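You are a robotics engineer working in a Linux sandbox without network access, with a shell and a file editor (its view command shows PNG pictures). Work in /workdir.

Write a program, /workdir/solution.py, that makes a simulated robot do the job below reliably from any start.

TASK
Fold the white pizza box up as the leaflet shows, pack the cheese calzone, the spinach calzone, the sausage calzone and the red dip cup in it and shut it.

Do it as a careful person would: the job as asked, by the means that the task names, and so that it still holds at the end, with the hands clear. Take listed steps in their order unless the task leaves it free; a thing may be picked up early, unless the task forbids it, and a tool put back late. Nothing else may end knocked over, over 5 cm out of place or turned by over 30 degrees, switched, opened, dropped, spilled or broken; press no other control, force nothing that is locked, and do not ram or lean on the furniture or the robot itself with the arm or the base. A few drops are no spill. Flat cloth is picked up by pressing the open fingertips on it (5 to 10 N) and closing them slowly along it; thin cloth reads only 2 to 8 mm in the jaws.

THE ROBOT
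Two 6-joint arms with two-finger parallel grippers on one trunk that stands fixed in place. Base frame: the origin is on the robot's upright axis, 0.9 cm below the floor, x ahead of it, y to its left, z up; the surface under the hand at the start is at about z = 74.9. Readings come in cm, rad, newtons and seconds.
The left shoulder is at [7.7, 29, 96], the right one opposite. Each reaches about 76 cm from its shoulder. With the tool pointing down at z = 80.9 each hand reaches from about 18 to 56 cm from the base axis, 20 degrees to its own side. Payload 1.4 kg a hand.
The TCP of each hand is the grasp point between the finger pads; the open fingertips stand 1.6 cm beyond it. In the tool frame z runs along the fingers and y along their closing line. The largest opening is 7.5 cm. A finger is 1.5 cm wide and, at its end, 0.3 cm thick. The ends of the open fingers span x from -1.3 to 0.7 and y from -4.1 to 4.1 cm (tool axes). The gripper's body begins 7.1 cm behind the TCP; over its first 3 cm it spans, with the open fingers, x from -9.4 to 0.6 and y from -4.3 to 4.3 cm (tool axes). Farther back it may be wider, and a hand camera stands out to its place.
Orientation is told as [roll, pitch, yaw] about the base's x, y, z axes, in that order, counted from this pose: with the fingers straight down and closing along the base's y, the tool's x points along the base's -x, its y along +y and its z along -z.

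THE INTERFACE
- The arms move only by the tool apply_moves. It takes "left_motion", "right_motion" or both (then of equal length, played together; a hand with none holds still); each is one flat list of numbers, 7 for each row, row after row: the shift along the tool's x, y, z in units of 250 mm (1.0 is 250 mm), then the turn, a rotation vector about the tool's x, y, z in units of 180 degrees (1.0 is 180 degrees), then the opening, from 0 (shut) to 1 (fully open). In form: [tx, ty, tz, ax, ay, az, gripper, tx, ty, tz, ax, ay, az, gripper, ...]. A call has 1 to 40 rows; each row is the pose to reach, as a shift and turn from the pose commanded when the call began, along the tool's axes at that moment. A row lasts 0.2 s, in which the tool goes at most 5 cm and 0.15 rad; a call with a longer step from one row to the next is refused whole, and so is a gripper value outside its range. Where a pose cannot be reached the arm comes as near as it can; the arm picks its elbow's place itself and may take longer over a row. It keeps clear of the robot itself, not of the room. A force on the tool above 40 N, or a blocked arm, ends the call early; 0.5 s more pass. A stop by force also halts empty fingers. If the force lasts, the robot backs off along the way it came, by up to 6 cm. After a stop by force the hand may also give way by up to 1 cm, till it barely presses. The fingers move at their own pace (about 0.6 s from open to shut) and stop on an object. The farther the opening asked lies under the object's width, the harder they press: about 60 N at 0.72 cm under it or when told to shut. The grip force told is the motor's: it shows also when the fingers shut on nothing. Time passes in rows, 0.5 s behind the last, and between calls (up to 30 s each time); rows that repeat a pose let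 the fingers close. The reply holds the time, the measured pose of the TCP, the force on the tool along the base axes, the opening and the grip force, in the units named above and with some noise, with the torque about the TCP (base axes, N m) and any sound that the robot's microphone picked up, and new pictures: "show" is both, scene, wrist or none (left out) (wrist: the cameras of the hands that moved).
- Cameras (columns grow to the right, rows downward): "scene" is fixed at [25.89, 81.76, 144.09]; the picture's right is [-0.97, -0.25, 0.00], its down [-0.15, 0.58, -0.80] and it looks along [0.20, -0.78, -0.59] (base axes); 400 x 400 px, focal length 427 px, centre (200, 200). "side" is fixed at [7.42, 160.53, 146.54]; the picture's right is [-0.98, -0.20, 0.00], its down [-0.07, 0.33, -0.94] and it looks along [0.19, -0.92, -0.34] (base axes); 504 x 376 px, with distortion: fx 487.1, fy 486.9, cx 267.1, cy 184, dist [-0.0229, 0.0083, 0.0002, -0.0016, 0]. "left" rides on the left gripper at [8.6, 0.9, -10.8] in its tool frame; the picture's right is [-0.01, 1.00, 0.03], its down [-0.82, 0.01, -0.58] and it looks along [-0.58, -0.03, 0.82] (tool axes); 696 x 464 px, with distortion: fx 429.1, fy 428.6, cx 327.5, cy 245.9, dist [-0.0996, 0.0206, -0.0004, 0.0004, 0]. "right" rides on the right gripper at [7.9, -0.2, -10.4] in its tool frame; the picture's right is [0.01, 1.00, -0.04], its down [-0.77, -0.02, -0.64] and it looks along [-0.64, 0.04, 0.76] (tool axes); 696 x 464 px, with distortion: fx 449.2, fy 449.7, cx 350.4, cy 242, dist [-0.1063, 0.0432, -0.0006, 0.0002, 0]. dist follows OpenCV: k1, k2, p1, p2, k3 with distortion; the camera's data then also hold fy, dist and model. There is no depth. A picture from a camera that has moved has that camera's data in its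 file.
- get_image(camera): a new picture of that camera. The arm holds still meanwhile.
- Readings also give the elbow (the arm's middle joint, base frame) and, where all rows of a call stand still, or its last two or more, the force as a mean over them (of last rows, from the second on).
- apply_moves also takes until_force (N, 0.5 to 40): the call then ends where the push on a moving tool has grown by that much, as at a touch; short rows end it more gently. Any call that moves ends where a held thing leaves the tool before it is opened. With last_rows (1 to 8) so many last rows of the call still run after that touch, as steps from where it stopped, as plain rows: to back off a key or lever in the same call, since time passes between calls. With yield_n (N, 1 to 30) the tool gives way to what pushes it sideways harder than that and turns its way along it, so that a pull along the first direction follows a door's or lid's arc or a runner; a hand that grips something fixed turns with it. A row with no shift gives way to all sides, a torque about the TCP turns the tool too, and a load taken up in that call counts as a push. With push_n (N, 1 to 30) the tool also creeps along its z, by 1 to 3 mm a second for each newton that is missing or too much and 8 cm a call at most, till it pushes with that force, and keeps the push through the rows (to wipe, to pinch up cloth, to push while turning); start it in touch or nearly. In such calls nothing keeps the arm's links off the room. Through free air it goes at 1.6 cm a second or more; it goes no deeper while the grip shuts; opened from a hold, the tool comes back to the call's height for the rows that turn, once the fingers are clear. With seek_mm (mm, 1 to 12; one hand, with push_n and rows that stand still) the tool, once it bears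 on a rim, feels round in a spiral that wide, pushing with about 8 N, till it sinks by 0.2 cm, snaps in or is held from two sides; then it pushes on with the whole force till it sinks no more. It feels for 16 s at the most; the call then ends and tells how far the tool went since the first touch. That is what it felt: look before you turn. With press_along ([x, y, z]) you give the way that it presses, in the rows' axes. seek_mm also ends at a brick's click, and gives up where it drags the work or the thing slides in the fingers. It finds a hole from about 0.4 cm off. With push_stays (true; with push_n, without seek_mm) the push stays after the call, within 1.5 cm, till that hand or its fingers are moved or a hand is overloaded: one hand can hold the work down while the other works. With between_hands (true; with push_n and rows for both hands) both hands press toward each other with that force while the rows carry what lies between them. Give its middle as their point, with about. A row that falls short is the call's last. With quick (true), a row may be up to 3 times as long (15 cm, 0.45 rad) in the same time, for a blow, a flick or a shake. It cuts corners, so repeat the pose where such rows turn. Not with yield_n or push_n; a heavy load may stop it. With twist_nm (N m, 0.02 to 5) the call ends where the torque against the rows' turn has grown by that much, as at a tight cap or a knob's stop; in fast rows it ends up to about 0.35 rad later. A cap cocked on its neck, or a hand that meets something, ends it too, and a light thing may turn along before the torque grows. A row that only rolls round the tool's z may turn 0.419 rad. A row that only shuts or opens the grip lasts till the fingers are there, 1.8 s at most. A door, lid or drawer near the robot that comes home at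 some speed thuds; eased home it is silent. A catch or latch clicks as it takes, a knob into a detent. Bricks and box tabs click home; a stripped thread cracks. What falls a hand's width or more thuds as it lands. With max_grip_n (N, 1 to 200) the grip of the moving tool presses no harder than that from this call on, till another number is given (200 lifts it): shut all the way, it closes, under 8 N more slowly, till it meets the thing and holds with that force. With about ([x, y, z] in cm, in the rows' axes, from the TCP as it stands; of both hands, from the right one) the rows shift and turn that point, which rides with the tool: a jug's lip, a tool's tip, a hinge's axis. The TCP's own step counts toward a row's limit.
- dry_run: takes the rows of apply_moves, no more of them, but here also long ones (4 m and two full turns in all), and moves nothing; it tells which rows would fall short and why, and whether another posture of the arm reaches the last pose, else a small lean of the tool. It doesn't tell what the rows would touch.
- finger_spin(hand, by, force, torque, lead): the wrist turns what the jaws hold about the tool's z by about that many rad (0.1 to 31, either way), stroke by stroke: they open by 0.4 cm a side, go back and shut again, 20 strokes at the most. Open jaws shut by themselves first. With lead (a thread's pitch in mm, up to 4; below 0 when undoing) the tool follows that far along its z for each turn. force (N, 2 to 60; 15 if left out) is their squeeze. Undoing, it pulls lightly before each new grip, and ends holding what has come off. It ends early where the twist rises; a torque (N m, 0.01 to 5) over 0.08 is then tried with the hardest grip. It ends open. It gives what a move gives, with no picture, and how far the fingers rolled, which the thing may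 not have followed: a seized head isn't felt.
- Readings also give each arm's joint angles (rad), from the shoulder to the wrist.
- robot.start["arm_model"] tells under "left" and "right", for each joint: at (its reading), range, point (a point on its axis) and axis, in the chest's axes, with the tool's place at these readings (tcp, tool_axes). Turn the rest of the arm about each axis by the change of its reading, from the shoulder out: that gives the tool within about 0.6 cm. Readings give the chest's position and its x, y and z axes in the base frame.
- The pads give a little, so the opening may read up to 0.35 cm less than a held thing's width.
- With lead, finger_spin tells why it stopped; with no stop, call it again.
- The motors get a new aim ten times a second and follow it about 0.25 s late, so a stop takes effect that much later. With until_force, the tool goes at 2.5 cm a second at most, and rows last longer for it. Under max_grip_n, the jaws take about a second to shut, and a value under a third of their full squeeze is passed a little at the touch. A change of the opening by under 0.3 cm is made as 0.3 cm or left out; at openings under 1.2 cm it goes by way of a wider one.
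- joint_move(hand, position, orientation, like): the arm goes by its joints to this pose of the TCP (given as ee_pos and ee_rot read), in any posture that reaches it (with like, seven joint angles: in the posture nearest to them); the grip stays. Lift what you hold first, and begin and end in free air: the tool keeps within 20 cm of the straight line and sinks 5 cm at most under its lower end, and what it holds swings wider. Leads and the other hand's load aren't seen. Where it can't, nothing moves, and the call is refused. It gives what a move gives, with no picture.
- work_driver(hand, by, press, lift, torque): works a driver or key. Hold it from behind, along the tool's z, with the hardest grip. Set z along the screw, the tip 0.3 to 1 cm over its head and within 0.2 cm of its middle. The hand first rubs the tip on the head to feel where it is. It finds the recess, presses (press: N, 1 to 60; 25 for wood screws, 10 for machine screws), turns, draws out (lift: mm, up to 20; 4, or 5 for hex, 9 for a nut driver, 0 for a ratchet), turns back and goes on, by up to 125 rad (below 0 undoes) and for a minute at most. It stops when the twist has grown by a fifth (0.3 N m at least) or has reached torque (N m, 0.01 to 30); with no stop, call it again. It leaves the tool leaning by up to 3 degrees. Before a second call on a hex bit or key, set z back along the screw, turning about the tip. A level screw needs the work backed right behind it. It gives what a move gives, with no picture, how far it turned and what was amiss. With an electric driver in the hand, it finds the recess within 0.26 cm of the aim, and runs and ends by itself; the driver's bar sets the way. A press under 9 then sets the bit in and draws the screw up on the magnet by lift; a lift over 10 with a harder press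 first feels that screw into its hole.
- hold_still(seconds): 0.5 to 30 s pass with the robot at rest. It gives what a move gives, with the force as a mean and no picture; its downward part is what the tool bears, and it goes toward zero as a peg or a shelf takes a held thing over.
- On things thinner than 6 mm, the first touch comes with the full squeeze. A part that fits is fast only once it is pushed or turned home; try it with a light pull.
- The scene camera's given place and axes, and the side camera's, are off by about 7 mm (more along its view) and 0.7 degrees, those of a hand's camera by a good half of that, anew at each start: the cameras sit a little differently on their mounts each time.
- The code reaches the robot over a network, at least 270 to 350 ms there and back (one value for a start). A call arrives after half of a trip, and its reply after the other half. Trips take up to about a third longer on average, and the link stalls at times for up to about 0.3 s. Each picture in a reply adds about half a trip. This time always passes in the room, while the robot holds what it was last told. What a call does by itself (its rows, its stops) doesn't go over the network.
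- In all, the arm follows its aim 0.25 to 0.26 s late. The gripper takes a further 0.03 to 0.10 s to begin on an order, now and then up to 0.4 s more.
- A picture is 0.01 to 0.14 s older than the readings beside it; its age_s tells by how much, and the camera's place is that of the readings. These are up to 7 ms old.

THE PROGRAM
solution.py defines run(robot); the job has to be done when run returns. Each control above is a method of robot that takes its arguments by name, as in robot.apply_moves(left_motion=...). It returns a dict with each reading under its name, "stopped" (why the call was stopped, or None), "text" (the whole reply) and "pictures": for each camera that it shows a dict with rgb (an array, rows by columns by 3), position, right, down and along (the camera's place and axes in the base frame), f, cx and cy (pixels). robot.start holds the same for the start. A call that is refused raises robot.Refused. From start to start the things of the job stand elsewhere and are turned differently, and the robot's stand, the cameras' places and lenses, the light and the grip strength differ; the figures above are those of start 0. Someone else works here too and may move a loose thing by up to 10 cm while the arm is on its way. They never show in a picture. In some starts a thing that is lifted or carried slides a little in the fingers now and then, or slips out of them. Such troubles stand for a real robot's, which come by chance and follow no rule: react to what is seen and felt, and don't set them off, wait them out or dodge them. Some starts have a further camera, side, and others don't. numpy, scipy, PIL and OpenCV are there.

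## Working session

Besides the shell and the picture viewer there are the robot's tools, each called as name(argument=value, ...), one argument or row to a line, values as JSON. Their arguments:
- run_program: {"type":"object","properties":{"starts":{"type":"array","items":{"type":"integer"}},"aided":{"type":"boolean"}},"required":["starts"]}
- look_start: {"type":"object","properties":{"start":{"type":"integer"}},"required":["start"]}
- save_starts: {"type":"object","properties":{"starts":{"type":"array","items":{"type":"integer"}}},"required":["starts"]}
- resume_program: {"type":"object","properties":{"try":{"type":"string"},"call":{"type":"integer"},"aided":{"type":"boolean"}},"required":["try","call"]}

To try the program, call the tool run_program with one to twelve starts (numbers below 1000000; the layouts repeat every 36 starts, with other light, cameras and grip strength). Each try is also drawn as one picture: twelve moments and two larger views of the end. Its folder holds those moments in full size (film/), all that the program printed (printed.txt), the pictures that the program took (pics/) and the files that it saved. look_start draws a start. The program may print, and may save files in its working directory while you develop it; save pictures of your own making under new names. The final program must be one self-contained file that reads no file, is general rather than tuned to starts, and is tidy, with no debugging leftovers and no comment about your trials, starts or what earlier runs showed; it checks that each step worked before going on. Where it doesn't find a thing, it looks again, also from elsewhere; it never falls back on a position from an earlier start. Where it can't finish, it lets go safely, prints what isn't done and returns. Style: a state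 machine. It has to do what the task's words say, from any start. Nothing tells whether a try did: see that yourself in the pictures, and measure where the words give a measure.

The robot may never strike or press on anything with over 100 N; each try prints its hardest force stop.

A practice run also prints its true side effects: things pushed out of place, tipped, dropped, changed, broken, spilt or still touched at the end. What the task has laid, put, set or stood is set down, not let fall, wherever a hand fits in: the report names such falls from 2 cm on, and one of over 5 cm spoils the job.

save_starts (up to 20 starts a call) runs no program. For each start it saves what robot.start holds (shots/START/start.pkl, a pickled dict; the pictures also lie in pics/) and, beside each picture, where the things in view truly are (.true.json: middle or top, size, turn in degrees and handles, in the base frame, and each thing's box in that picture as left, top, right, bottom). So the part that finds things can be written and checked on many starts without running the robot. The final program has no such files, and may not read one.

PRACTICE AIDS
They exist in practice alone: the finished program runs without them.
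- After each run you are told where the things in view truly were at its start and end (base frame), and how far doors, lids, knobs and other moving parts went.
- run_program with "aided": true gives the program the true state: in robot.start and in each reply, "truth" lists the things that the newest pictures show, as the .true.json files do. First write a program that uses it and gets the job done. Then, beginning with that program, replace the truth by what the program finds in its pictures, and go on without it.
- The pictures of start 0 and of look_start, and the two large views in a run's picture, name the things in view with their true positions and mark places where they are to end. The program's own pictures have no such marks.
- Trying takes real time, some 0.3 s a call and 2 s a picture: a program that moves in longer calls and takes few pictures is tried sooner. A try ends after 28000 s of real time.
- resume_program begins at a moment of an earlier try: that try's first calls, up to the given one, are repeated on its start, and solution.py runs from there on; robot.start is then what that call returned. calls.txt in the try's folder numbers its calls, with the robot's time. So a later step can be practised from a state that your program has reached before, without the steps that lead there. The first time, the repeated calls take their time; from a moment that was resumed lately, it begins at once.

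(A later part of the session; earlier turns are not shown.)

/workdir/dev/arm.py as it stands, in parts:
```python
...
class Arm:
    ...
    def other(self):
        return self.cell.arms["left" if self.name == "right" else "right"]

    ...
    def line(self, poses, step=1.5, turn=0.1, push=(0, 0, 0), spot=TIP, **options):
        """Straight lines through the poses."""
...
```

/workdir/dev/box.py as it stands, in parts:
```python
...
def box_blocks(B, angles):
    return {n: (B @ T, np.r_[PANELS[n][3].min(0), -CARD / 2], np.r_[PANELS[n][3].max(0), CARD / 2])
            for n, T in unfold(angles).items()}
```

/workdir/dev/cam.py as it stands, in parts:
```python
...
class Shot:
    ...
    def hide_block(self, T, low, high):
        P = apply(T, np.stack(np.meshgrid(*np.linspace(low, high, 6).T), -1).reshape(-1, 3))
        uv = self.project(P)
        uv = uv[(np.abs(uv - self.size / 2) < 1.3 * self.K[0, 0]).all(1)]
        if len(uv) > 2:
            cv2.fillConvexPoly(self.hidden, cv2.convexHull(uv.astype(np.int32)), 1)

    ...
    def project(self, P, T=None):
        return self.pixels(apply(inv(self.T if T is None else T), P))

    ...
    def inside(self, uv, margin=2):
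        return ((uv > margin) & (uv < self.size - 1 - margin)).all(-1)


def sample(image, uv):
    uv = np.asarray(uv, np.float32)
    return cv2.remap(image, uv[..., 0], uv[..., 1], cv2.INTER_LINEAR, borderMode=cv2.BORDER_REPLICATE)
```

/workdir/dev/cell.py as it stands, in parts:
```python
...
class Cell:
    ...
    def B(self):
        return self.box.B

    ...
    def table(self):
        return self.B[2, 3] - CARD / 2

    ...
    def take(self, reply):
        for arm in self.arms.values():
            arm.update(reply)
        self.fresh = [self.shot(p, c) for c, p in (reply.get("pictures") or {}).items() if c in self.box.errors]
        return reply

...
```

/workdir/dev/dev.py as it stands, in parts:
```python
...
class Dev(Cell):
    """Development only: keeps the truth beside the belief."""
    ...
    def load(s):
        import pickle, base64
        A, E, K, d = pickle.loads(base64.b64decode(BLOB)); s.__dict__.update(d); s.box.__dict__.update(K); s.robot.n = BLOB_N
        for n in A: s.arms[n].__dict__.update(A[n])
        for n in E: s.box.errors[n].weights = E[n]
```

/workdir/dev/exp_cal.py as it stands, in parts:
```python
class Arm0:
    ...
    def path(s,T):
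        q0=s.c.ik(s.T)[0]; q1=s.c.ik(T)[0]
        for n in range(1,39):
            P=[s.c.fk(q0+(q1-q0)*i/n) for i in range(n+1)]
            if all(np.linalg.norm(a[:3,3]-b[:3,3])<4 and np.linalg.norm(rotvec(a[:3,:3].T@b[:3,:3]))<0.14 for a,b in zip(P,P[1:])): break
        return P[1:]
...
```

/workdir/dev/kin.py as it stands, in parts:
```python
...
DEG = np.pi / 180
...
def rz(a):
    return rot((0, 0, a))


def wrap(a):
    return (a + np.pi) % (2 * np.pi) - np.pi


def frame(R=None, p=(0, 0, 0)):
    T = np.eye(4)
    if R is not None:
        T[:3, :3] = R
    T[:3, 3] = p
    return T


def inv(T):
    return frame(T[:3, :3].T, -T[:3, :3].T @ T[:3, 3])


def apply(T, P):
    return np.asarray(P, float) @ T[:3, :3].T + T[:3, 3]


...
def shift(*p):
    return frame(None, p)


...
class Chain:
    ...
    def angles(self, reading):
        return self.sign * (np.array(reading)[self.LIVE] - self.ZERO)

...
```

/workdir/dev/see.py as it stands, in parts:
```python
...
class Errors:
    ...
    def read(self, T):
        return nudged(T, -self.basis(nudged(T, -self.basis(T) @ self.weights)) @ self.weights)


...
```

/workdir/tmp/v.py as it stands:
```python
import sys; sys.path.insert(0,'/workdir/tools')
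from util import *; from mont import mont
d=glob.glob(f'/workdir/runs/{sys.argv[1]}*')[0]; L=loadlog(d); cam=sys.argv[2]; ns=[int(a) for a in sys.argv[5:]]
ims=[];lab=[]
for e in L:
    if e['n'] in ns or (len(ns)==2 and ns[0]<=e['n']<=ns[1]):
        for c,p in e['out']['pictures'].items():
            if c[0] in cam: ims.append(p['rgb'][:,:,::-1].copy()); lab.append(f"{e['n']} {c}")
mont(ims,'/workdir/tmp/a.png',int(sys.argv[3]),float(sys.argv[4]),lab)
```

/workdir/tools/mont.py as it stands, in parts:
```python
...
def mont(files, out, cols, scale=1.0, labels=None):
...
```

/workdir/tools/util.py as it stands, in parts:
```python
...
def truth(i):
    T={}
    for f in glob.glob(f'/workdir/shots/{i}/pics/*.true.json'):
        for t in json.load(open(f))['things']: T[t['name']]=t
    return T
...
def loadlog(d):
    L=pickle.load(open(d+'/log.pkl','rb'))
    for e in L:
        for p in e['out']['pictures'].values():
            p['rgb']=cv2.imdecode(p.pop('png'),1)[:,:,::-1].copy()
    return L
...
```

View /workdir/tmp/a.png

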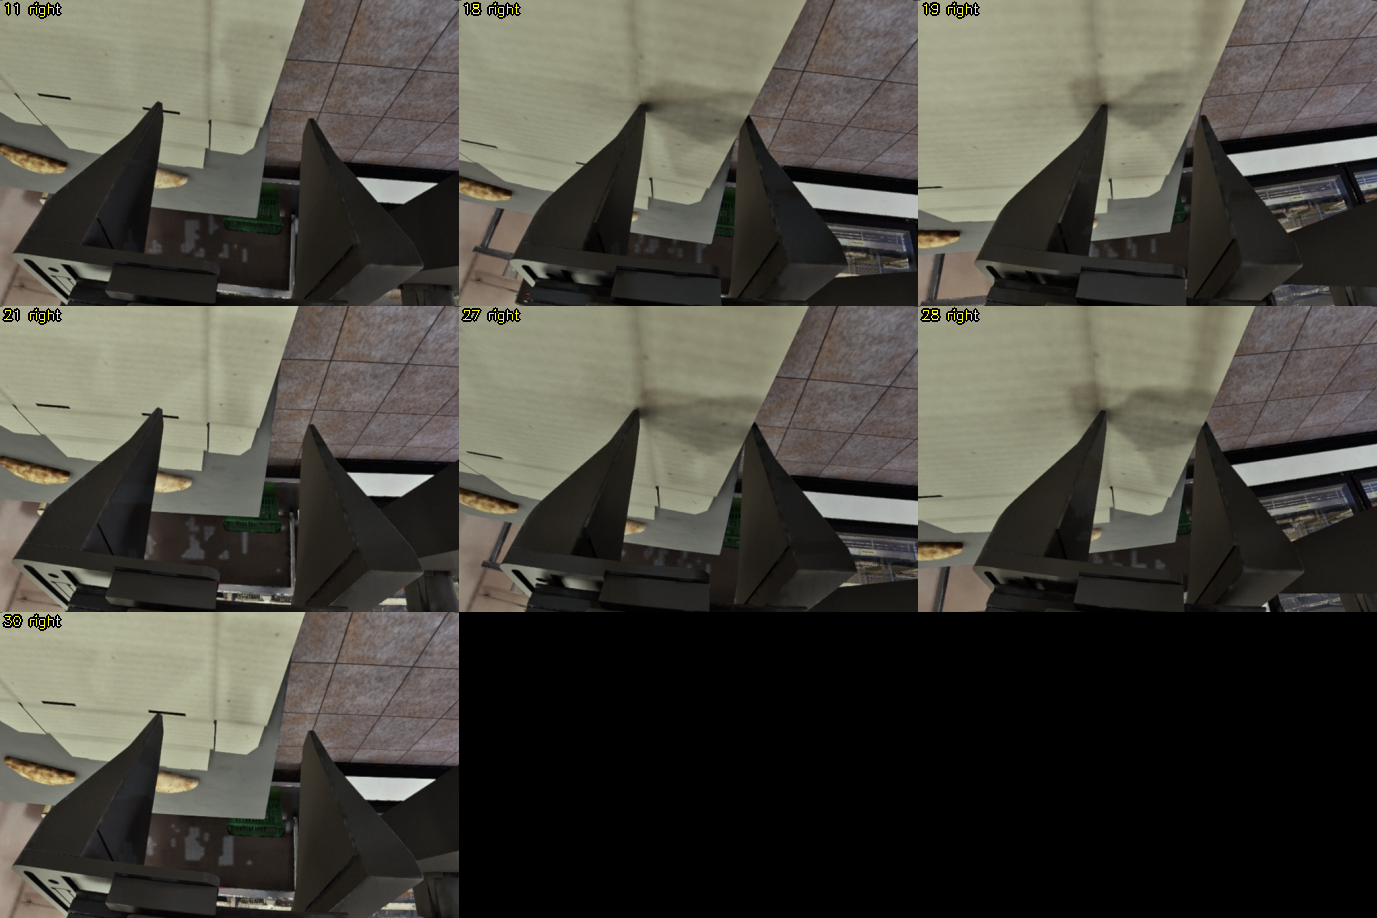

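```bash
cd /workdir && python3 tmp/v.py 064_start46 lr 4 .5 3 18
```

```text
(no output)
```

View /workdir/tmp/a.png

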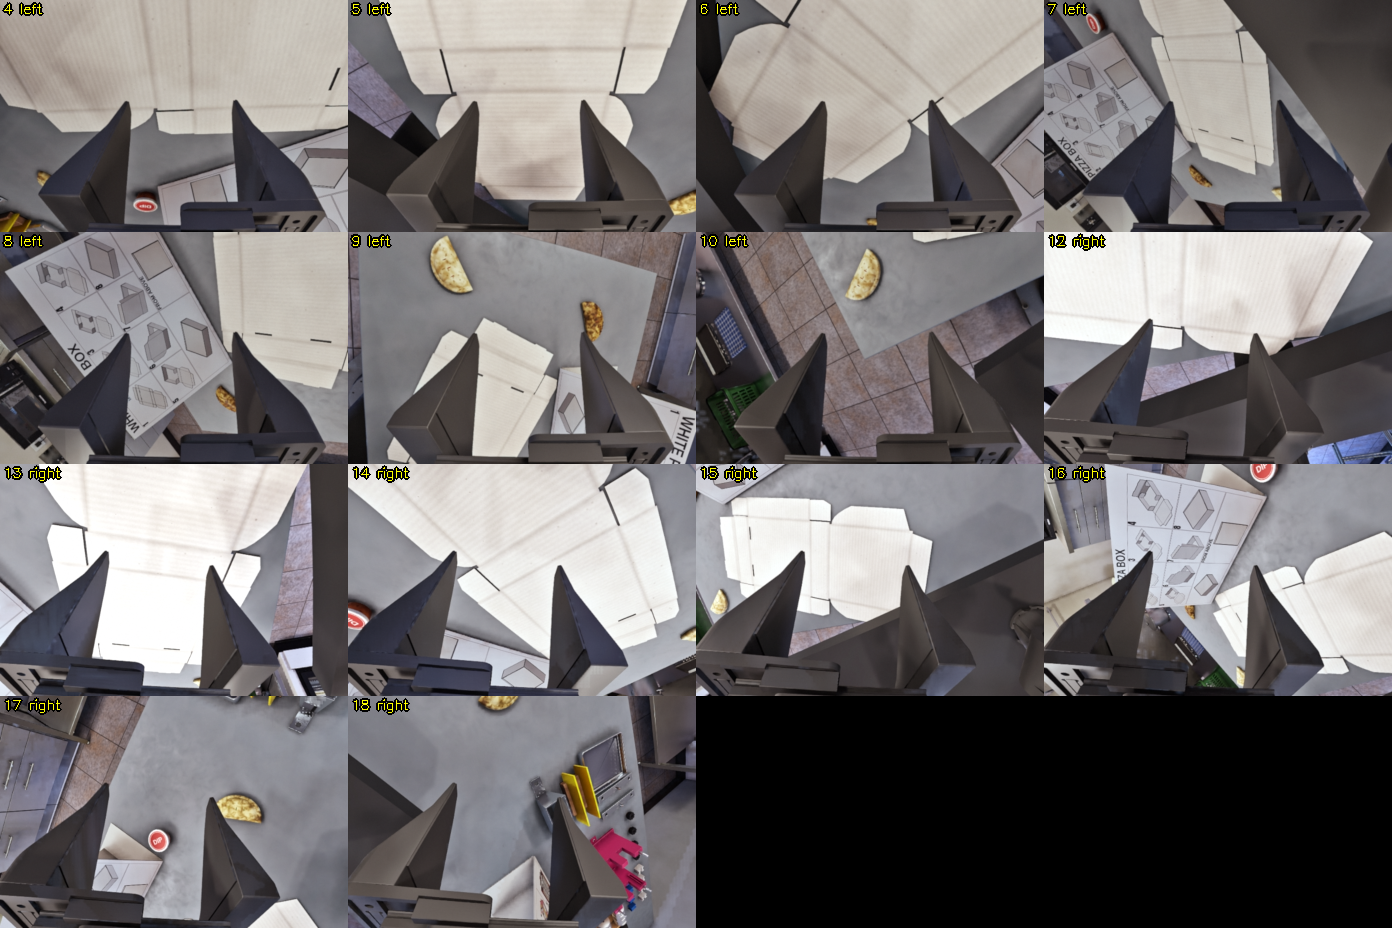

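```bash
cd /workdir && cat > tmp/sv.py <<'EOF'
"""Survey data: survey(dir) -> W, shots, truth"""
import sys,glob,pickle,base64,os; sys.path.insert(0,'/workdir/tools')
from util import loadlog; from mont import mont
for m in os.environ.get('MODS','kin cam box solid see arm cell dev').split(): exec(open(f'/workdir/dev/{m}.py').read())
np.set_printoptions(precision=2,suppress=True,linewidth=170)
def survey(d):
    global BLOB,BLOB_N
    L=loadlog(d); f=sorted(glob.glob(d+'/state*.pkl'))[0]; n=int(f.split('state')[-1][:-4])
    class R: start=L[0]['out']
    BLOB=base64.b64encode(open(f,'rb').read()); BLOB_N=n
    W=Dev(R()); W.load(); shots=[]
    for e in L[:n+1]:
        W.take(e['out']); shots+=W.fresh
    return W,shots
DS=[d for d in sorted(glob.glob('/workdir/runs/064_*')) if glob.glob(d+'/state*.pkl')]
EOF
cat > tmp/s1.py <<'EOF'
exec(open('/workdir/tmp/sv.py').read())
ims=[];lab=[]
for d in DS:
    W,shots=survey(d)
    x,y=np.meshgrid(np.arange(105,5,-.3),np.arange(80,-80,-.3),indexing='ij'); P=np.stack([x,y,0*x+W.table],-1); acc=np.zeros(x.shape+(3,)); w=np.zeros(x.shape)+1e-9
    for s in shots:
        uv=s.project(P); v=s.T[:3,3]-P; dd=np.linalg.norm(v,axis=-1); k=(v[...,2]/dd)**12*s.inside(uv)*(sample(s.hidden,uv)<.5)*(.01 if s.camera=='scene' else 1)
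        acc+=sample(s.rgb,uv)*k[...,None]; w+=k
    ims.append((acc/w[...,None]).astype(np.uint8)[:,:,::-1].copy()); lab.append(d[-2:])
mont(ims,'/workdir/tmp/a.png',3,1,lab)
EOF
python3 tmp/s1.py
```

```text
(no output)
```

View /workdir/tmp/a.png

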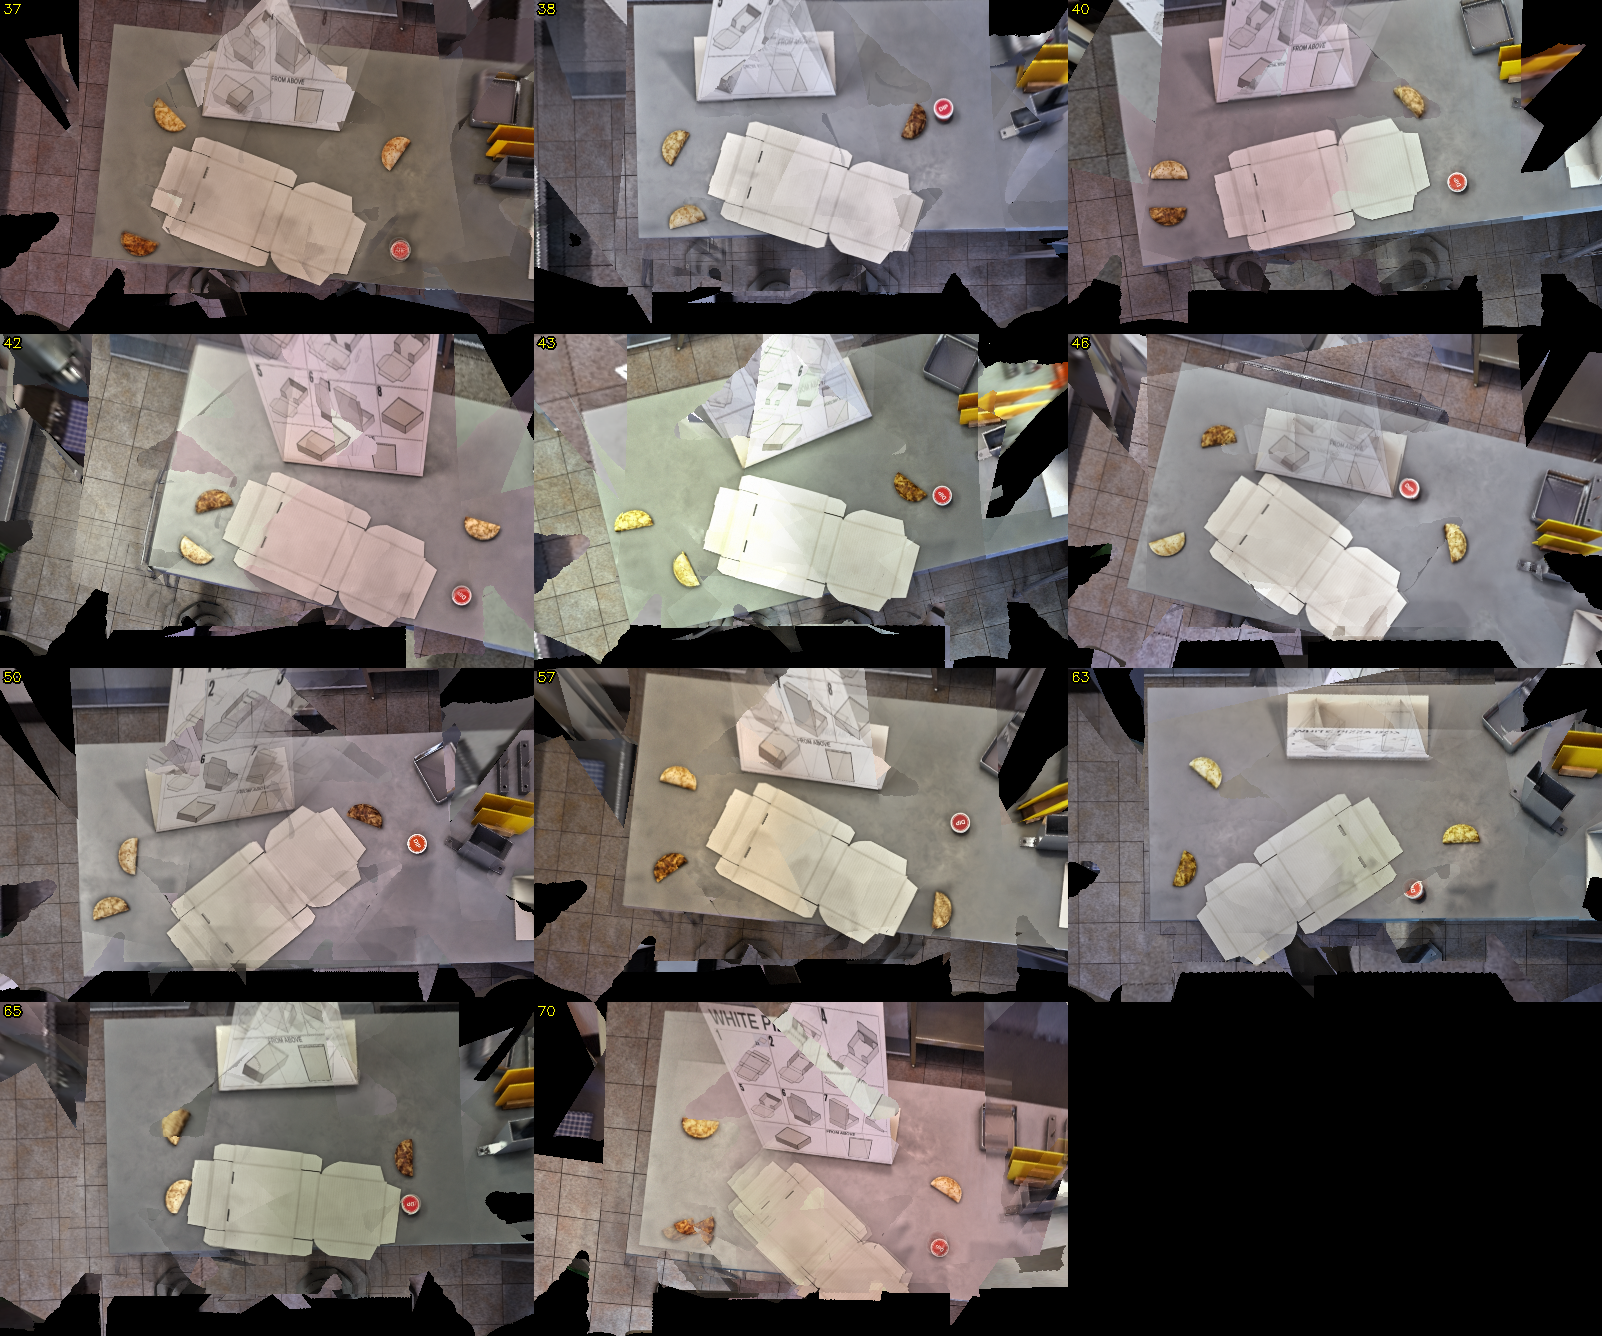

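```bash
cd /workdir && cat > tmp/s2.py <<'EOF'
exec(open('/workdir/tmp/sv.py').read())
from util import truth
ims=[]
for d in DS:
    W,shots=survey(d)
    print(d[-2:],*[f'{n[:14]} {T[:2,3].round()} {np.degrees(np.arctan2(T[1,0],T[0,0])):.0f} {(2*b).round(0)}' for n,(T,a,b) in W.tthings.items() if 'calzone' not in n and 'cup' not in n])
    for n,(T,a,b) in W.tthings.items():
        if 'calzone' in n or 'cup' in n:
            c=[s for s in shots if s.camera!='scene' and s.inside(s.project(T[:3,3]),30) and sample(s.hidden,s.project(T[:3,3])[None,None])<.5]
            if not c: continue
            s=min(c,key=lambda s:np.linalg.norm(s.T[:3,3]-T[:3,3]))
            x,y=np.meshgrid(np.arange(-7,7,.1),np.arange(5,-5,-.1)); im=sample(s.rgb,s.project(apply(T,np.stack([x,y,0*x],-1)))); l=np.log(im+15.)
            ye=l[...,1]-l[...,2]; re=l[...,0]-2*l[...,1]+l[...,2]; f=lambda m:np.repeat(np.clip((m-np.median(m[[0,-1]]))*400,0,255).astype(np.uint8)[...,None],3,2)
            ims.append(np.hstack([im[...,::-1],f(ye),f(re)]))
mont(ims,'/workdir/tmp/a.png',4,.9)
print(set((n,t.get('tilt'),tuple(t['size'])) for i in range(36) for n,t in truth(i).items() if 'calzone' in n or 'cup' in n))
EOF
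python3 tmp/s2.py
```

```text
37 filling hopper [ 51. -72.] 84 [19.  6.  6.]
38 filling hopper [ 67. -69.] 108 [19.  6.  6.]
40
42 leaflet [ 74. -27.] -97 [42. 19. 26.]
43
46 filling hopper [ 34. -64.] 76 [19.  6.  6.] yellow finger  [ 45. -67.] 76 [15.  0.  5.] slotted block [ 43. -66.] 76 [10.  6.  2.] leaflet [70.  1.] -101 [42. 19. 26.]
50 filling hopper [ 48. -62.] 61 [19.  6.  6.] leaflet [68. 14.] -80 [42. 19. 26.] yellow finger  [ 56. -68.] 79 [15.  0.  5.]
57 filling hopper [ 52. -76.] 86 [19.  6.  6.]
63 filling hopper [ 62. -60.] 52 [19.  6.  6.]
65
70 filling hopper [ 44. -74.] 96 [19.  6.  6.] yellow finger  [ 59. -75.] 83 [15.  0.  5.] slotted block [ 57. -75.] 83 [10.  6.  2.] leaflet [72. -9.] -99 [42. 19. 26.]
{('red dip cup', 0, (5.6, 5.6, 2.6)), ('cheese calzone', 0, (10.8, 5.3, 2.1)), ('sausage calzone', 0, (10.8, 5.3, 2.1)), ('spinach calzone', 0, (10.8, 5.3, 2.1))}
```

View /workdir/tmp/a.png

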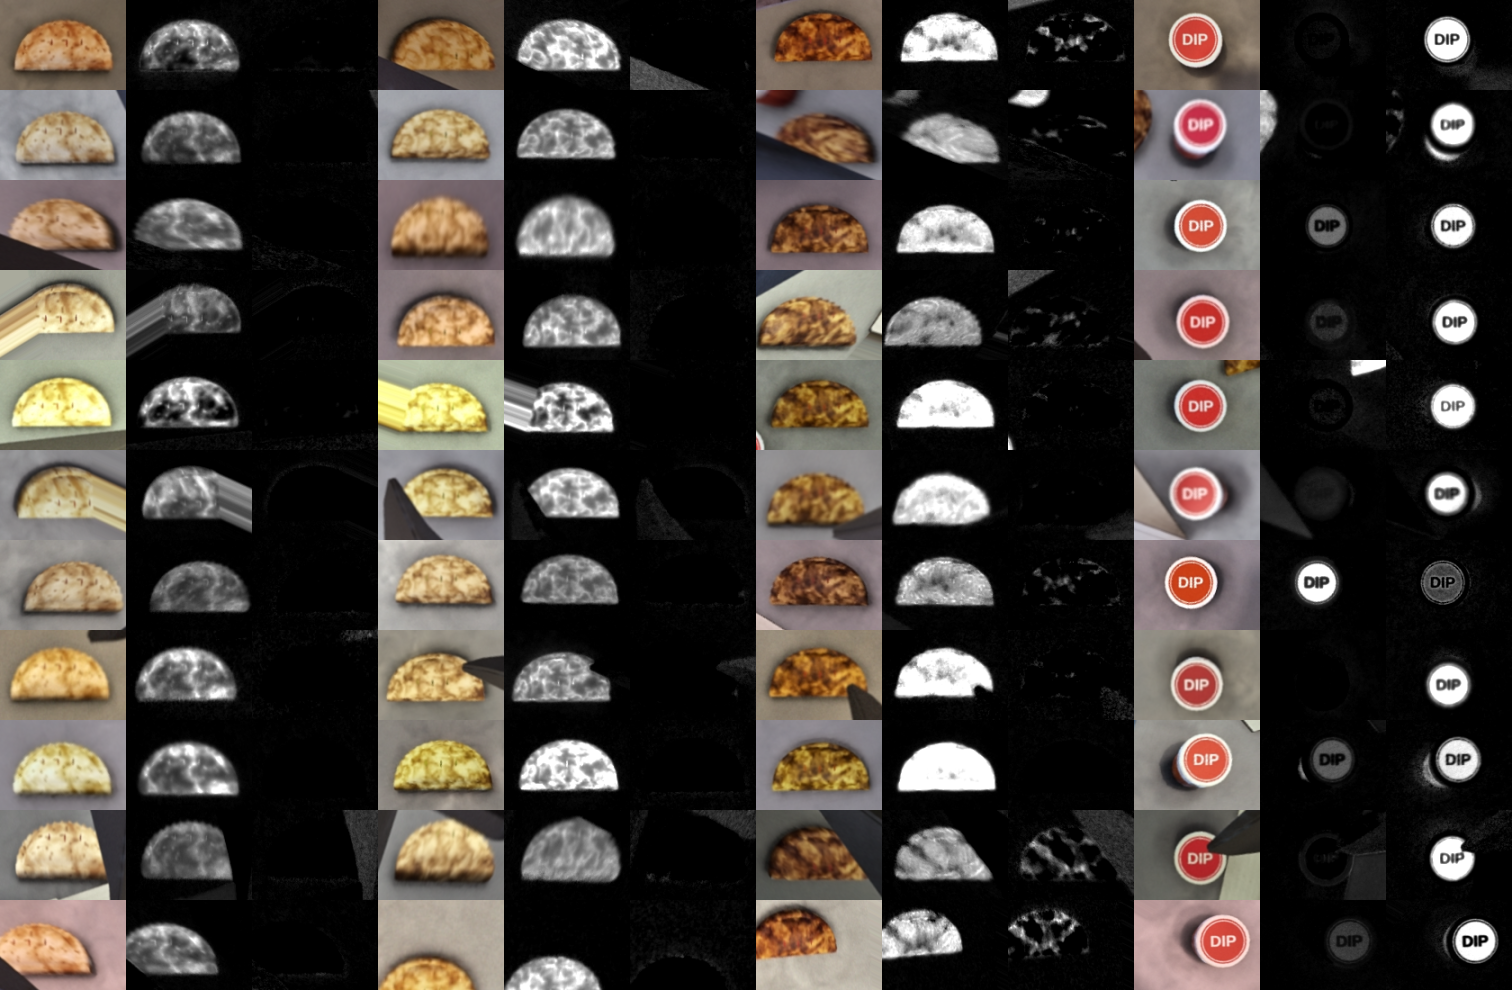

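```bash
cd /workdir && cat > dev/things.py <<'EOF'
def _arc(a, b, y, z, end):
    t = np.linspace(0, end, 17)
    return np.c_[a * np.cos(t), y + b * np.sin(t), z + 0 * t]


# For each kind: points that span its coloured part, and the mix of log colours that is 1 on it and 0 on the table.
LOOKS = {"calzone": (np.r_[_arc(5.4, 5.3, -2.6, 0.3, np.pi), _arc(3.6, 2.6, -1.8, 1.8, np.pi)], (1.5, 3.5, -5.0)),
         "cup": (_arc(2.35, 2.35, 0, 2.6, 2 * np.pi), (2.2, -2.2, 0.0))}
SIZE = {"calzone": np.array([5.4, 2.65, 2.1]), "cup": np.array([2.8, 2.8, 2.6])}
WANTED = {"calzone": 3, "cup": 1}


class Map:
    """A picture laid out on a level, in squares of 0.3 cm, as far as it shows that level."""

    STEP, LOW = 0.3, np.array([6.0, -66.0])
    GRID = np.stack(np.meshgrid(np.arange(6, 96, STEP), np.arange(-66, 78, STEP)), -1)

    def __init__(self, shot, level, blocks):
        shot = copy.copy(shot)
        shot.hidden = shot.hidden.copy()
        for block in blocks:
            shot.hide_block(*block)
        self.eye = shot.T[:3, 3] - (0, 0, level)
        uv = shot.project(np.dstack([self.GRID, np.full(self.GRID.shape[:2], level)]))
        steep = np.linalg.norm(self.GRID - self.eye[:2], axis=-1) < 2.0 * self.eye[2]
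        self.shown = (shot.inside(uv) & (sample(shot.hidden, uv) < 0.01) & steep).astype(np.float32)
        self.colour = np.log(sample(cv2.GaussianBlur(shot.rgb, (0, 0), 0.8), uv) + np.float32(15))

    def at(self, image, P):
        return sample(image, ((P - self.LOW) / self.STEP).reshape(-1, *P.shape[-2:])).reshape(P.shape[:-1])

    def silhouette(self, points):
        """Points round the outline that a solid shows on the level, and their outward normals."""
        flat = self.eye[:2] + (points - self.eye)[:, :2] * (self.eye[2] / (self.eye[2] - points[:, 2:]))
        hull = cv2.convexHull(flat.astype(np.float32))[:, 0] @ (1, 1j)
        hull = np.r_[hull, hull[0]]
        run = np.r_[0, np.cumsum(np.abs(np.diff(hull)))]
        rim = np.interp(np.linspace(0, run[-1], 40, endpoint=False), run, hull)
        normal = np.exp(1j * np.angle((np.roll(rim, 1) - np.roll(rim, -1)) * 1j))
        return np.c_[rim.real, rim.imag], np.c_[normal.real, normal.imag]

    def tint(self, kind):
        v = self.colour @ np.float32(LOOKS[kind][1])
        plain = np.median(v[self.shown > 0]) if self.shown.any() else 0
        v = np.where(self.shown > 0, v - plain, 0)
        around = cv2.medianBlur(np.clip(v[::3, ::3] * 60 + 128, 0, 255).astype(np.uint8), 29) / np.float32(60) - 128 / 60
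        return np.clip(1.3 * (v - cv2.resize(around, v.shape[::-1])) - 0.3, 0, 1) * self.shown

    def fit(self, kind, tint, place):
        """The piece of food of this kind that best explains the tinted patch near a place."""
        yaw = 0.0
        for reach, step, turn in ((3.6, 0.6, 15), (0.75, 0.25, 4), (0.3, 0.1, 1.5)):
            moves = np.array(list(itertools.product(np.arange(-reach, reach + 0.01, step), repeat=2)))[:, None]
            trials = []
            for a in yaw + turn * DEG * np.array([0] if kind == "cup" else range(24) if reach > 1 else range(-3, 4)):
                rim, normal = self.silhouette(apply(frame(rz(a), (*place, 0)), LOOKS[kind][0]))
                shown = self.at(self.shown, rim + moves + 0.4 * normal) * self.at(self.shown, rim + moves - 0.4 * normal)
                step_up = sum(w * self.at(tint, rim + moves + d * normal)
                              for d, w in ((-0.9, 0.4), (-0.3, 0.6), (0.2, -0.5), (0.45, -0.5)))
                score = (step_up * shown).sum(1) / (0.8 * shown.sum(1) + 8)
                k = score.argmax()
                trials.append((score[k], shown[k].mean(), a, place + moves[k, 0]))
            score, shown, yaw, place = max(trials, key=lambda t: t[0])
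        far = np.linalg.norm(np.r_[place, 0] - self.eye)
        return Food(kind, place, yaw, 0.008 * far ** 2 / self.eye[2] + 1.5 * (1 - shown), score * (shown > 0.55))

    def food(self):
        found = []
        for kind in LOOKS:
            tint = self.tint(kind)
            full = cv2.GaussianBlur(tint, (0, 0), 1.4 / self.STEP)
            for _ in range(8):
                k = np.unravel_index(full.argmax(), full.shape)
                if full[k] < 0.45:
                    break
                found.append(self.fit(kind, tint, self.GRID[k]))
                cv2.circle(full, (int(k[1]), int(k[0])), int(4.5 / self.STEP), 0, -1)
        found = sorted((f for f in found if f.score > 0.6), key=lambda f: -f.score)
        return [f for k, f in enumerate(found) if all(f.off(g) > 3.5 for g in found[:k])]

    def lacks(self, food):
        """Whether the picture shows that this piece of food is no longer there."""
        rim, normal = self.silhouette(apply(food.pose(0), LOOKS[food.kind][0]))
        return self.at(self.shown, rim).mean() > 0.9 and self.at(self.tint(food.kind), rim - 1.2 * normal).mean() < 0.35


class Food:
    def __init__(self, kind, place, yaw, doubt, score):
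        self.kind, self.place, self.yaw, self.doubt, self.score = kind, place, yaw, doubt, score

    def off(self, other):
        return np.linalg.norm(self.place - other.place)

    def pose(self, level):
        return frame(rz(self.yaw), (*self.place, level))

    def block(self, level):
        return self.pose(level), SIZE[self.kind] * (-1, -1, 0), SIZE[self.kind]


def find_edges(maps, middle):
    """Frames (x inward) on the table's near edge, on its left edge and on the middle of the leaflet's foot."""
    rise, edge, count = 0, 0, 1
    for m in maps:
        shown = cv2.erode(m.shown, np.ones((7, 7)))
        smooth = cv2.GaussianBlur(m.colour, (0, 0), 1.2)
        g = cv2.Sobel(smooth, cv2.CV_32F, 1, 0) + 1j * cv2.Sobel(smooth, cv2.CV_32F, 0, 1)
        light = g.mean(-1)
        doubled = light ** 2 + 8 * ((g - light[..., None]) ** 2).sum(-1)
        rise = rise + shown * light / (np.abs(light) + 0.5)
        edge = edge + shown * doubled / (np.abs(doubled) + 0.06)
        count = count + shown
    turns, depth, along = np.arange(-36, 36.1, 0.75) * DEG, np.arange(-42, 62, 0.3), np.arange(-66, 66, 0.6)

    def scan(field, order, a):
        """The field's part across lines of this direction, by depth beyond the middle and place along them."""
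        P = (middle @ (1, 1j) + np.exp(1j * a) * (depth[:, None] + 1j * along))
        image = np.pad((field / count * np.exp(-1j * order * a)).real[1:-1, 1:-1], 1).astype(np.float32)
        return maps[0].at(image, np.stack([P.real, P.imag], -1))

    def best(scores, angles):
        a, d, s = np.unravel_index(np.argmax(scores), np.shape(scores))
        return frame(rz(angles[a]), (*middle, 0)) @ shift(depth[d], along[s] * (np.shape(scores)[2] > 1), 0)

    near = best([scan(edge, 2, a).sum(1, keepdims=True) * (depth < -6)[:, None] for a in turns], turns)
    square = np.arctan2(near[1, 0], near[0, 0])
    left = best([scan(edge, 2, square + np.pi / 2).sum(1, keepdims=True) * (depth > 18)[:, None]], [square + np.pi / 2])
    foot = best([cv2.blur(scan(rise, 1, a), (70, 1)) * (depth > 10)[:, None] for a in turns], turns)
    return near, left @ frame(rz(np.pi)), foot
EOF
cat > tmp/s3.py <<'EOF'
import os; os.environ['MODS']='kin cam box solid see arm cell things dev'
exec(open('/workdir/tmp/sv.py').read())
import time
ims=[];lab=[]
for d in DS:
    W,shots=survey(d); t0=time.time()
    if d.endswith('70'): W.box.B=frame(rz(W.b['yaw']*DEG),W.b['centre'])
    blank=[(T,a-.8,b+.8) for T,a,b in box_blocks(W.B,W.ang).values()]
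    maps=[Map(s,W.table,blank) for s in shots]; near,left,foot=find_edges(maps,W.B[:2,3]); t1=time.time()
    acc=sum(m.colour*m.shown[...,None] for m in maps)/(sum(m.shown for m in maps)+1e-6)[...,None]; im=np.clip(np.exp(acc)-15,0,255).astype(np.uint8)[...,::-1].copy()
    px=lambda p:tuple(int(v) for v in (p[:2]-Map.LOW)/Map.STEP)
    for T,a,b in((near,-99,99),(left,-99,99),(foot,-21,21)): cv2.line(im,px(apply(T,(0,a,0))),px(apply(T,(0,b,0))),(0,255,0),1)
    leaf=(shift(0,0,W.table)@foot,(0,-22,0),(20,22,27)); out={}
    for s in shots:
        for f in Map(s,W.table,[leaf]).food():
            n,(T,_,_)=min(W.tthings.items(),key=lambda t:np.linalg.norm(t[1][0][:2,3]-f.place)); e=np.linalg.norm(T[:2,3]-f.place)
            out.setdefault(n if e<3 and f.kind in n else 'FALSE',[]).append(f'{s.camera[0]}{e:.1f}/{f.doubt:.1f}/{wrap(f.yaw-np.arctan2(T[1,0],T[0,0]))/DEG*(f.kind!="cup"):.0f}/{f.score:.2f}'+(f'{f.kind}{f.place.round()}' if e>3 or f.kind not in n else ''))
            cv2.circle(im,px(f.place),2,(255,0,0),-1)
    print(d[-2:],round(t1-t0,1),round(time.time()-t1,1),[round(np.arctan2(T[1,0],T[0,0])/DEG) for T in (near,foot)],apply(foot,(9.65,0,0)).round(1)[:2],apply(inv(near),foot[:3,3])[0].round(1),apply(inv(left),foot[:3,3])[0].round(1))
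    for n,v in out.items(): print('   ',n[:7],*v)
    ims.append(im.transpose(1,0,2)[::-1,::-1].copy()); lab.append(d[-2:])
mont(ims,'/workdir/tmp/a.png',3,1,lab)
EOF
python3 tmp/s3.py
```

```text
37 0.9 1.6 [-5, -6] [77.9 -2.6] 45.2 50.4
    red dip s0.1/2.0/0/0.72 r0.2/0.3/0/0.89 s0.1/1.9/0/0.71 r0.2/0.4/0/0.91 r0.2/0.3/0/0.91
    sausage s0.7/0.8/11/0.64 l0.4/0.9/-2/0.81 l0.8/0.4/10/0.66
    spinach l1.0/0.7/2/0.65 l0.8/0.7/12/0.66
    cheese  r0.9/1.4/8/0.70 r1.0/0.4/-14/0.60
38 0.7 1.6 [2, 2] [85.4 11.2] 41.0 39.0
    red dip s0.2/1.3/0/0.90 r0.3/0.8/0/0.89 s0.2/1.3/0/0.90 r0.2/0.5/0/0.92
    sausage s0.3/1.3/-0/0.70 s0.4/1.3/0/0.72 r0.2/0.6/-0/0.69
    cheese  s0.7/2.2/-11/0.64 l0.7/0.4/-11/0.63 l0.6/0.5/9/0.61 l0.6/0.9/-2/0.72
    FALSE l4.1/2.0/-0/0.70cup[ 69. -39.]
    spinach l0.6/0.4/7/0.65
40 0.7 1.5 [7, 6] [86.3 16.3] 45.3 49.1
    red dip r0.1/0.5/-0/0.91 r0.0/0.8/-0/0.90 r0.1/0.4/-0/0.91
    sausage l0.6/0.8/2/0.78 s1.2/2.0/2/0.62 l0.4/0.4/0/0.72 l0.3/0.4/2/0.75
    cheese  l0.8/1.2/-10/0.72 l0.8/0.4/7/0.67
42 0.7 1.3 [-13, -6] [ 74.6 -25.8] 42.1 52.7
    red dip s0.5/1.7/-0/0.76 s0.5/1.7/-0/0.75 r0.8/0.3/-0/0.93
    spinach r1.3/1.0/-6/0.66 r1.2/0.5/-9/0.61
    sausage r1.8/1.0/16/0.60 l1.4/0.6/2/0.80 l1.2/0.5/9/0.63 l1.2/0.8/8/0.77 r0.2/0.7/0/0.62
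    cheese  l1.0/0.7/-2/0.77 l1.1/1.0/2/0.66
43 0.8 1.8 [14, 22] [81.9  1.4] 45.2 64.5
    red dip s0.1/1.1/-0/0.82 r0.1/0.6/-0/0.92 s0.1/1.1/-0/0.83 l0.2/1.7/-0/0.75 r0.1/0.7/-0/0.91 r0.4/1.3/-0/0.82 r0.1/0.4/-0/0.93
    sausage r0.4/1.1/1/0.73 l1.0/1.5/-6/0.64 l1.0/1.0/-11/0.63 r0.6/1.2/8/0.82 r0.4/0.4/-1/0.67
    spinach l0.4/1.2/-15/0.66 l0.3/0.7/0/0.70 l1.7/1.0/0/0.67
    cheese  l0.7/0.8/0/0.64
46 0.8 1.6 [-14, -12] [69.9  1.6] 44.0 49.6
    sausage s0.9/0.8/10/0.62 s0.9/0.8/10/0.62 l1.0/0.9/12/0.73
    cheese  l0.3/0.8/2/0.77 l0.7/0.4/14/0.64 l0.5/0.4/11/0.67 r0.3/1.6/0/0.60
    red dip r0.7/0.5/0/0.88
    spinach r1.0/0.7/-10/0.74
50 0.8 1.6 [1, 10] [68.7 17.1] 43.8 41.2
    red dip s0.4/0.8/0/0.89 r0.5/0.5/0/0.87 s0.4/0.8/0/0.90 l0.3/1.4/0/0.84 r0.5/0.4/0/0.90
    sausage s0.3/0.8/-0/0.78 r1.1/1.3/-14/0.70 s0.3/0.8/-0/0.78 l1.3/1.1/-15/0.62 l0.9/1.1/10/0.62 r0.5/0.5/-1/0.76
    cheese  l1.9/0.4/-10/0.64 l1.4/0.5/-5/0.74
    spinach l1.0/0.4/-2/0.74 l0.8/0.4/-2/0.78
57 0.7 1.2 [-5, -8] [81.5 -4. ] 43.2 52.2
    red dip s1.5/1.1/-0/0.89 r0.6/0.9/-0/0.88 s1.5/1.1/-0/0.89 r0.5/0.4/-0/0.90
    sausage l1.2/1.1/-15/0.64 l0.9/0.6/9/0.73
    spinach r1.0/0.4/10/0.66 r1.4/0.6/0/0.71
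63 0.7 1.5 [1, -2] [88.  -6.4] 48.2 61.9
    red dip s0.2/1.3/-0/0.78 r0.1/0.5/-0/0.90 s0.3/1.3/-0/0.77 r0.3/0.6/-0/0.91
    sausage l0.5/0.6/-7/0.70 l0.4/0.8/-0/0.73 l0.4/1.0/4/0.77 l0.2/0.4/8/0.67 l0.3/0.4/1/0.68
    cheese  l0.4/1.5/-3/0.71
    spinach r1.0/0.4/-13/0.61
65 0.7 1.9 [2, 3] [89.  -5.6] 48.5 54.6
    red dip s0.4/0.8/-0/0.93 r0.3/0.5/-0/0.92 s0.4/0.8/-0/0.93 r0.4/1.0/-0/0.82 r0.3/0.9/-0/0.83 r0.3/0.4/-0/0.94
    sausage s0.7/0.8/9/0.65 s0.7/0.8/8/0.64 l0.5/1.3/4/0.73 r0.4/0.9/2/0.83 r0.5/1.4/0/0.74 r0.2/0.4/-1/0.72
    cheese  l0.8/0.6/11/0.62
70 0.8 1.7 [-7, 1] [103.6 -63.6] 78.8 103.8
    FALSE s3.5/0.9/0/0.65calzone[37. 31.] l3.2/0.4/6/0.90calzone[35. 31.] l3.1/1.1/19/0.70calzone[64. 29.] r3.7/0.6/0/0.63calzone[ 51. -43.]
    spinach s2.2/1.2/-13/0.60
    red dip r2.2/0.3/-0/0.85 r2.5/0.6/-0/0.90 r1.7/0.4/-0/0.85 r2.8/0.5/-0/0.84
    sausage l2.9/0.4/0/0.83
    cheese  r2.6/0.4/0/0.85
```

View /workdir/tmp/a.png

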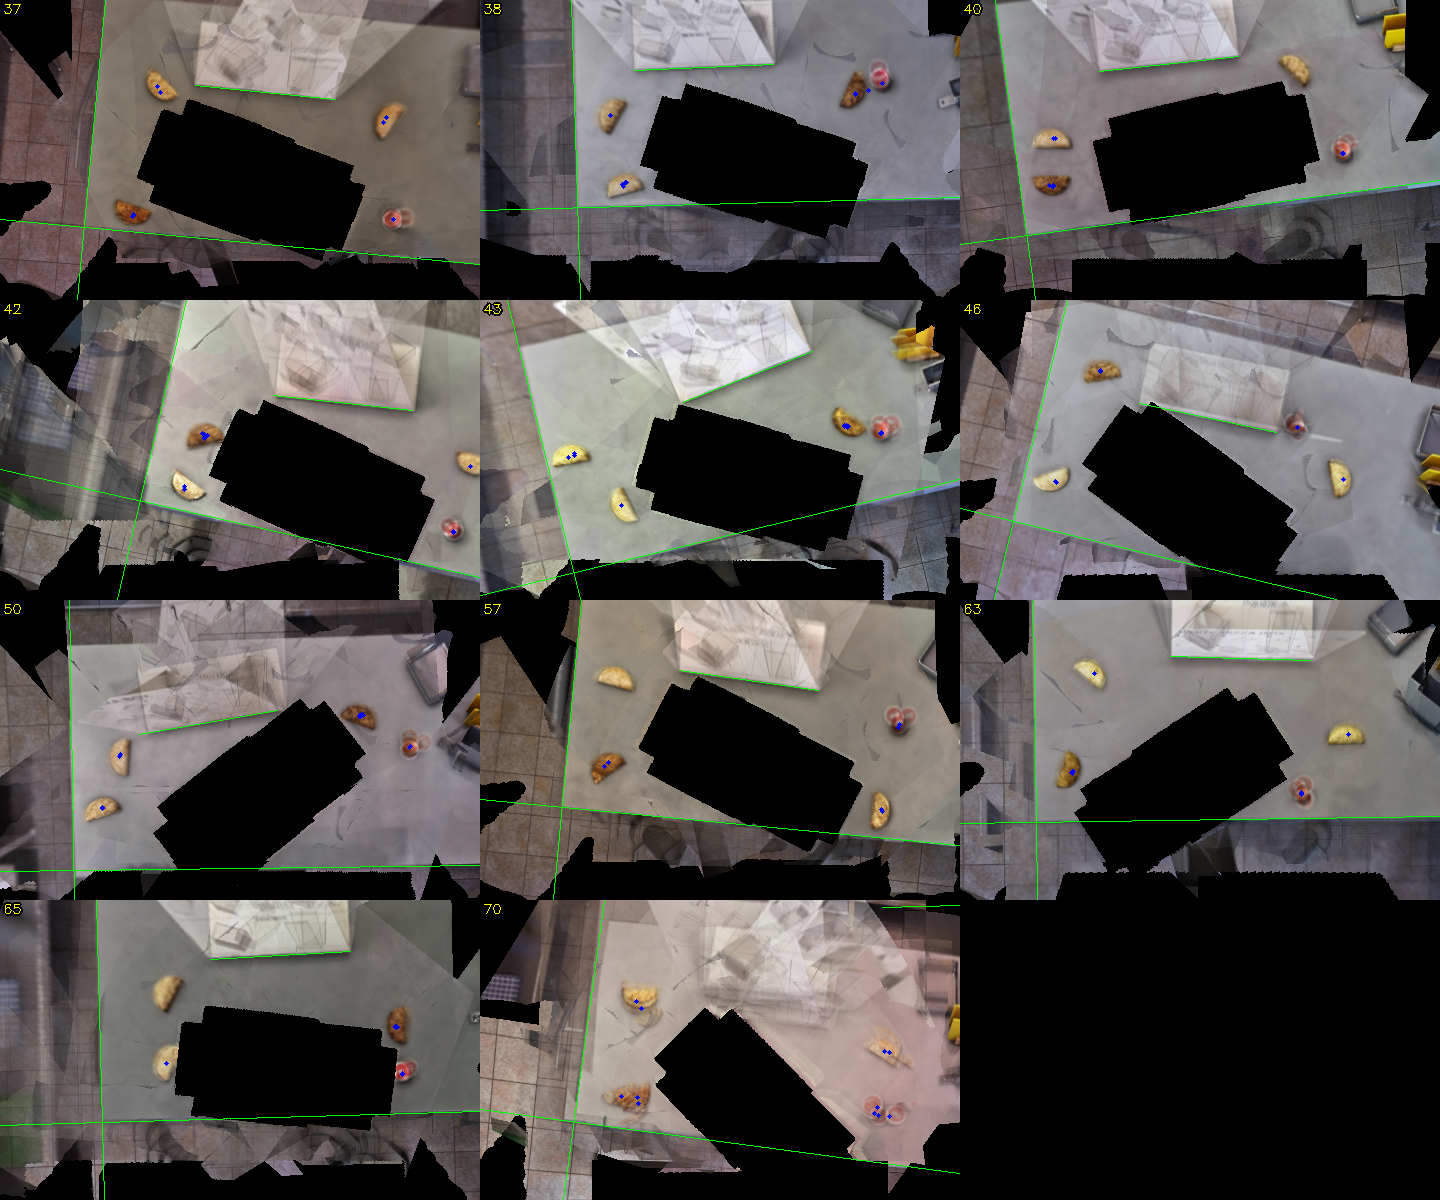

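```bash
cd /workdir && python3 - <<'EOF'
s=open('dev/things.py').read()
s=s.replace("""        return np.clip(1.3 * (v - cv2.resize(around, v.shape[::-1])) - 0.3, 0, 1) * self.shown
""","""        v = v - cv2.resize(around, v.shape[::-1])
        full = np.maximum(PP[0] * cv2.dilate(cv2.blur(v, (3, 3)), np.ones((7, 7))), PP[1])
        return np.clip(1.3 * v / full - 0.3, 0, 1) * self.shown
""").replace("((-0.9, 0.4), (-0.3, 0.6), (0.2, -0.5), (0.45, -0.5))","OFFS")
open('dev/things.py','w').write(s)
EOF
cat > tmp/s4.py <<'EOF'
import os; os.environ['MODS']='kin cam box solid see arm cell things dev'
exec(open('/workdir/tmp/sv.py').read())
data=[]
for d in DS[:-1]:
    W,shots=survey(d); data+=[(Map(s,W.table,[]),dict(W.tthings),s.camera,d[-2:]) for s in shots[1:]]
for PP,OFFS in (((.7,.8),((-0.9, 0.4), (-0.3, 0.6), (0.3, -0.5), (0.6, -0.5))),((.7,.8),((-0.7, 0.4), (-0.15, 0.6), (0.45, -0.5), (0.8, -0.5))),((.85,.7),((-0.7, 0.4), (-0.2, 0.6), (0.4, -0.5), (0.8, -0.5))),((.6,.7),((-0.6, 0.5), (-0.1, 0.5), (0.55, -0.5), (0.9, -0.5)))):
    E=[];F=[];seen=set()
    for m,tt,c,d in data:
        for f in m.food():
            n,(T,_,_)=min(tt.items(),key=lambda t:np.linalg.norm(t[1][0][:2,3]-f.place)); e=np.linalg.norm(T[:2,3]-f.place)
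            if e>3 or f.kind not in n: F.append(f'{d}{c[0]}{f.kind}{f.place.round()}{f.score:.2f}'); continue
            seen.add((d,n))
            if f.kind!='cup': E.append((*apply(inv(T),np.r_[f.place,0])[:2],wrap(f.yaw-np.arctan2(T[1,0],T[0,0]))/DEG,f.score,f.doubt))
    E=np.array(E); g=E[:,4]<.6; print(PP,len(E),len(seen),E[g].mean(0),E[g].std(0),E[~g].std(0),F)
EOF
python3 tmp/s4.py
```

```text
(0.7, 0.8) 99 40 [ 0.1   0.15 -0.31  0.84  0.45] [0.5  0.38 2.44 0.1  0.07] [0.47 0.4  5.17 0.1  0.5 ] ['46lcup[ 54. -20.]0.73']
(0.7, 0.8) 117 40 [0.06 0.14 0.18 0.87 0.46] [0.46 0.36 1.   0.07 0.08] [0.44 0.42 3.54 0.08 0.47] ['46lcup[ 54. -20.]0.66']
(0.85, 0.7) 107 40 [0.05 0.13 0.24 0.81 0.46] [0.47 0.37 1.05 0.09 0.08] [0.38 0.34 2.37 0.07 0.49] ['46lcup[ 54. -20.]0.63']
(0.6, 0.7) 120 40 [0.08 0.14 0.05 0.92 0.45] [0.46 0.37 1.14 0.05 0.08] [0.51 0.49 7.17 0.08 0.47] ['46lcup[ 54. -20.]0.71', '46rcalzone[75. 39.]0.64']
```

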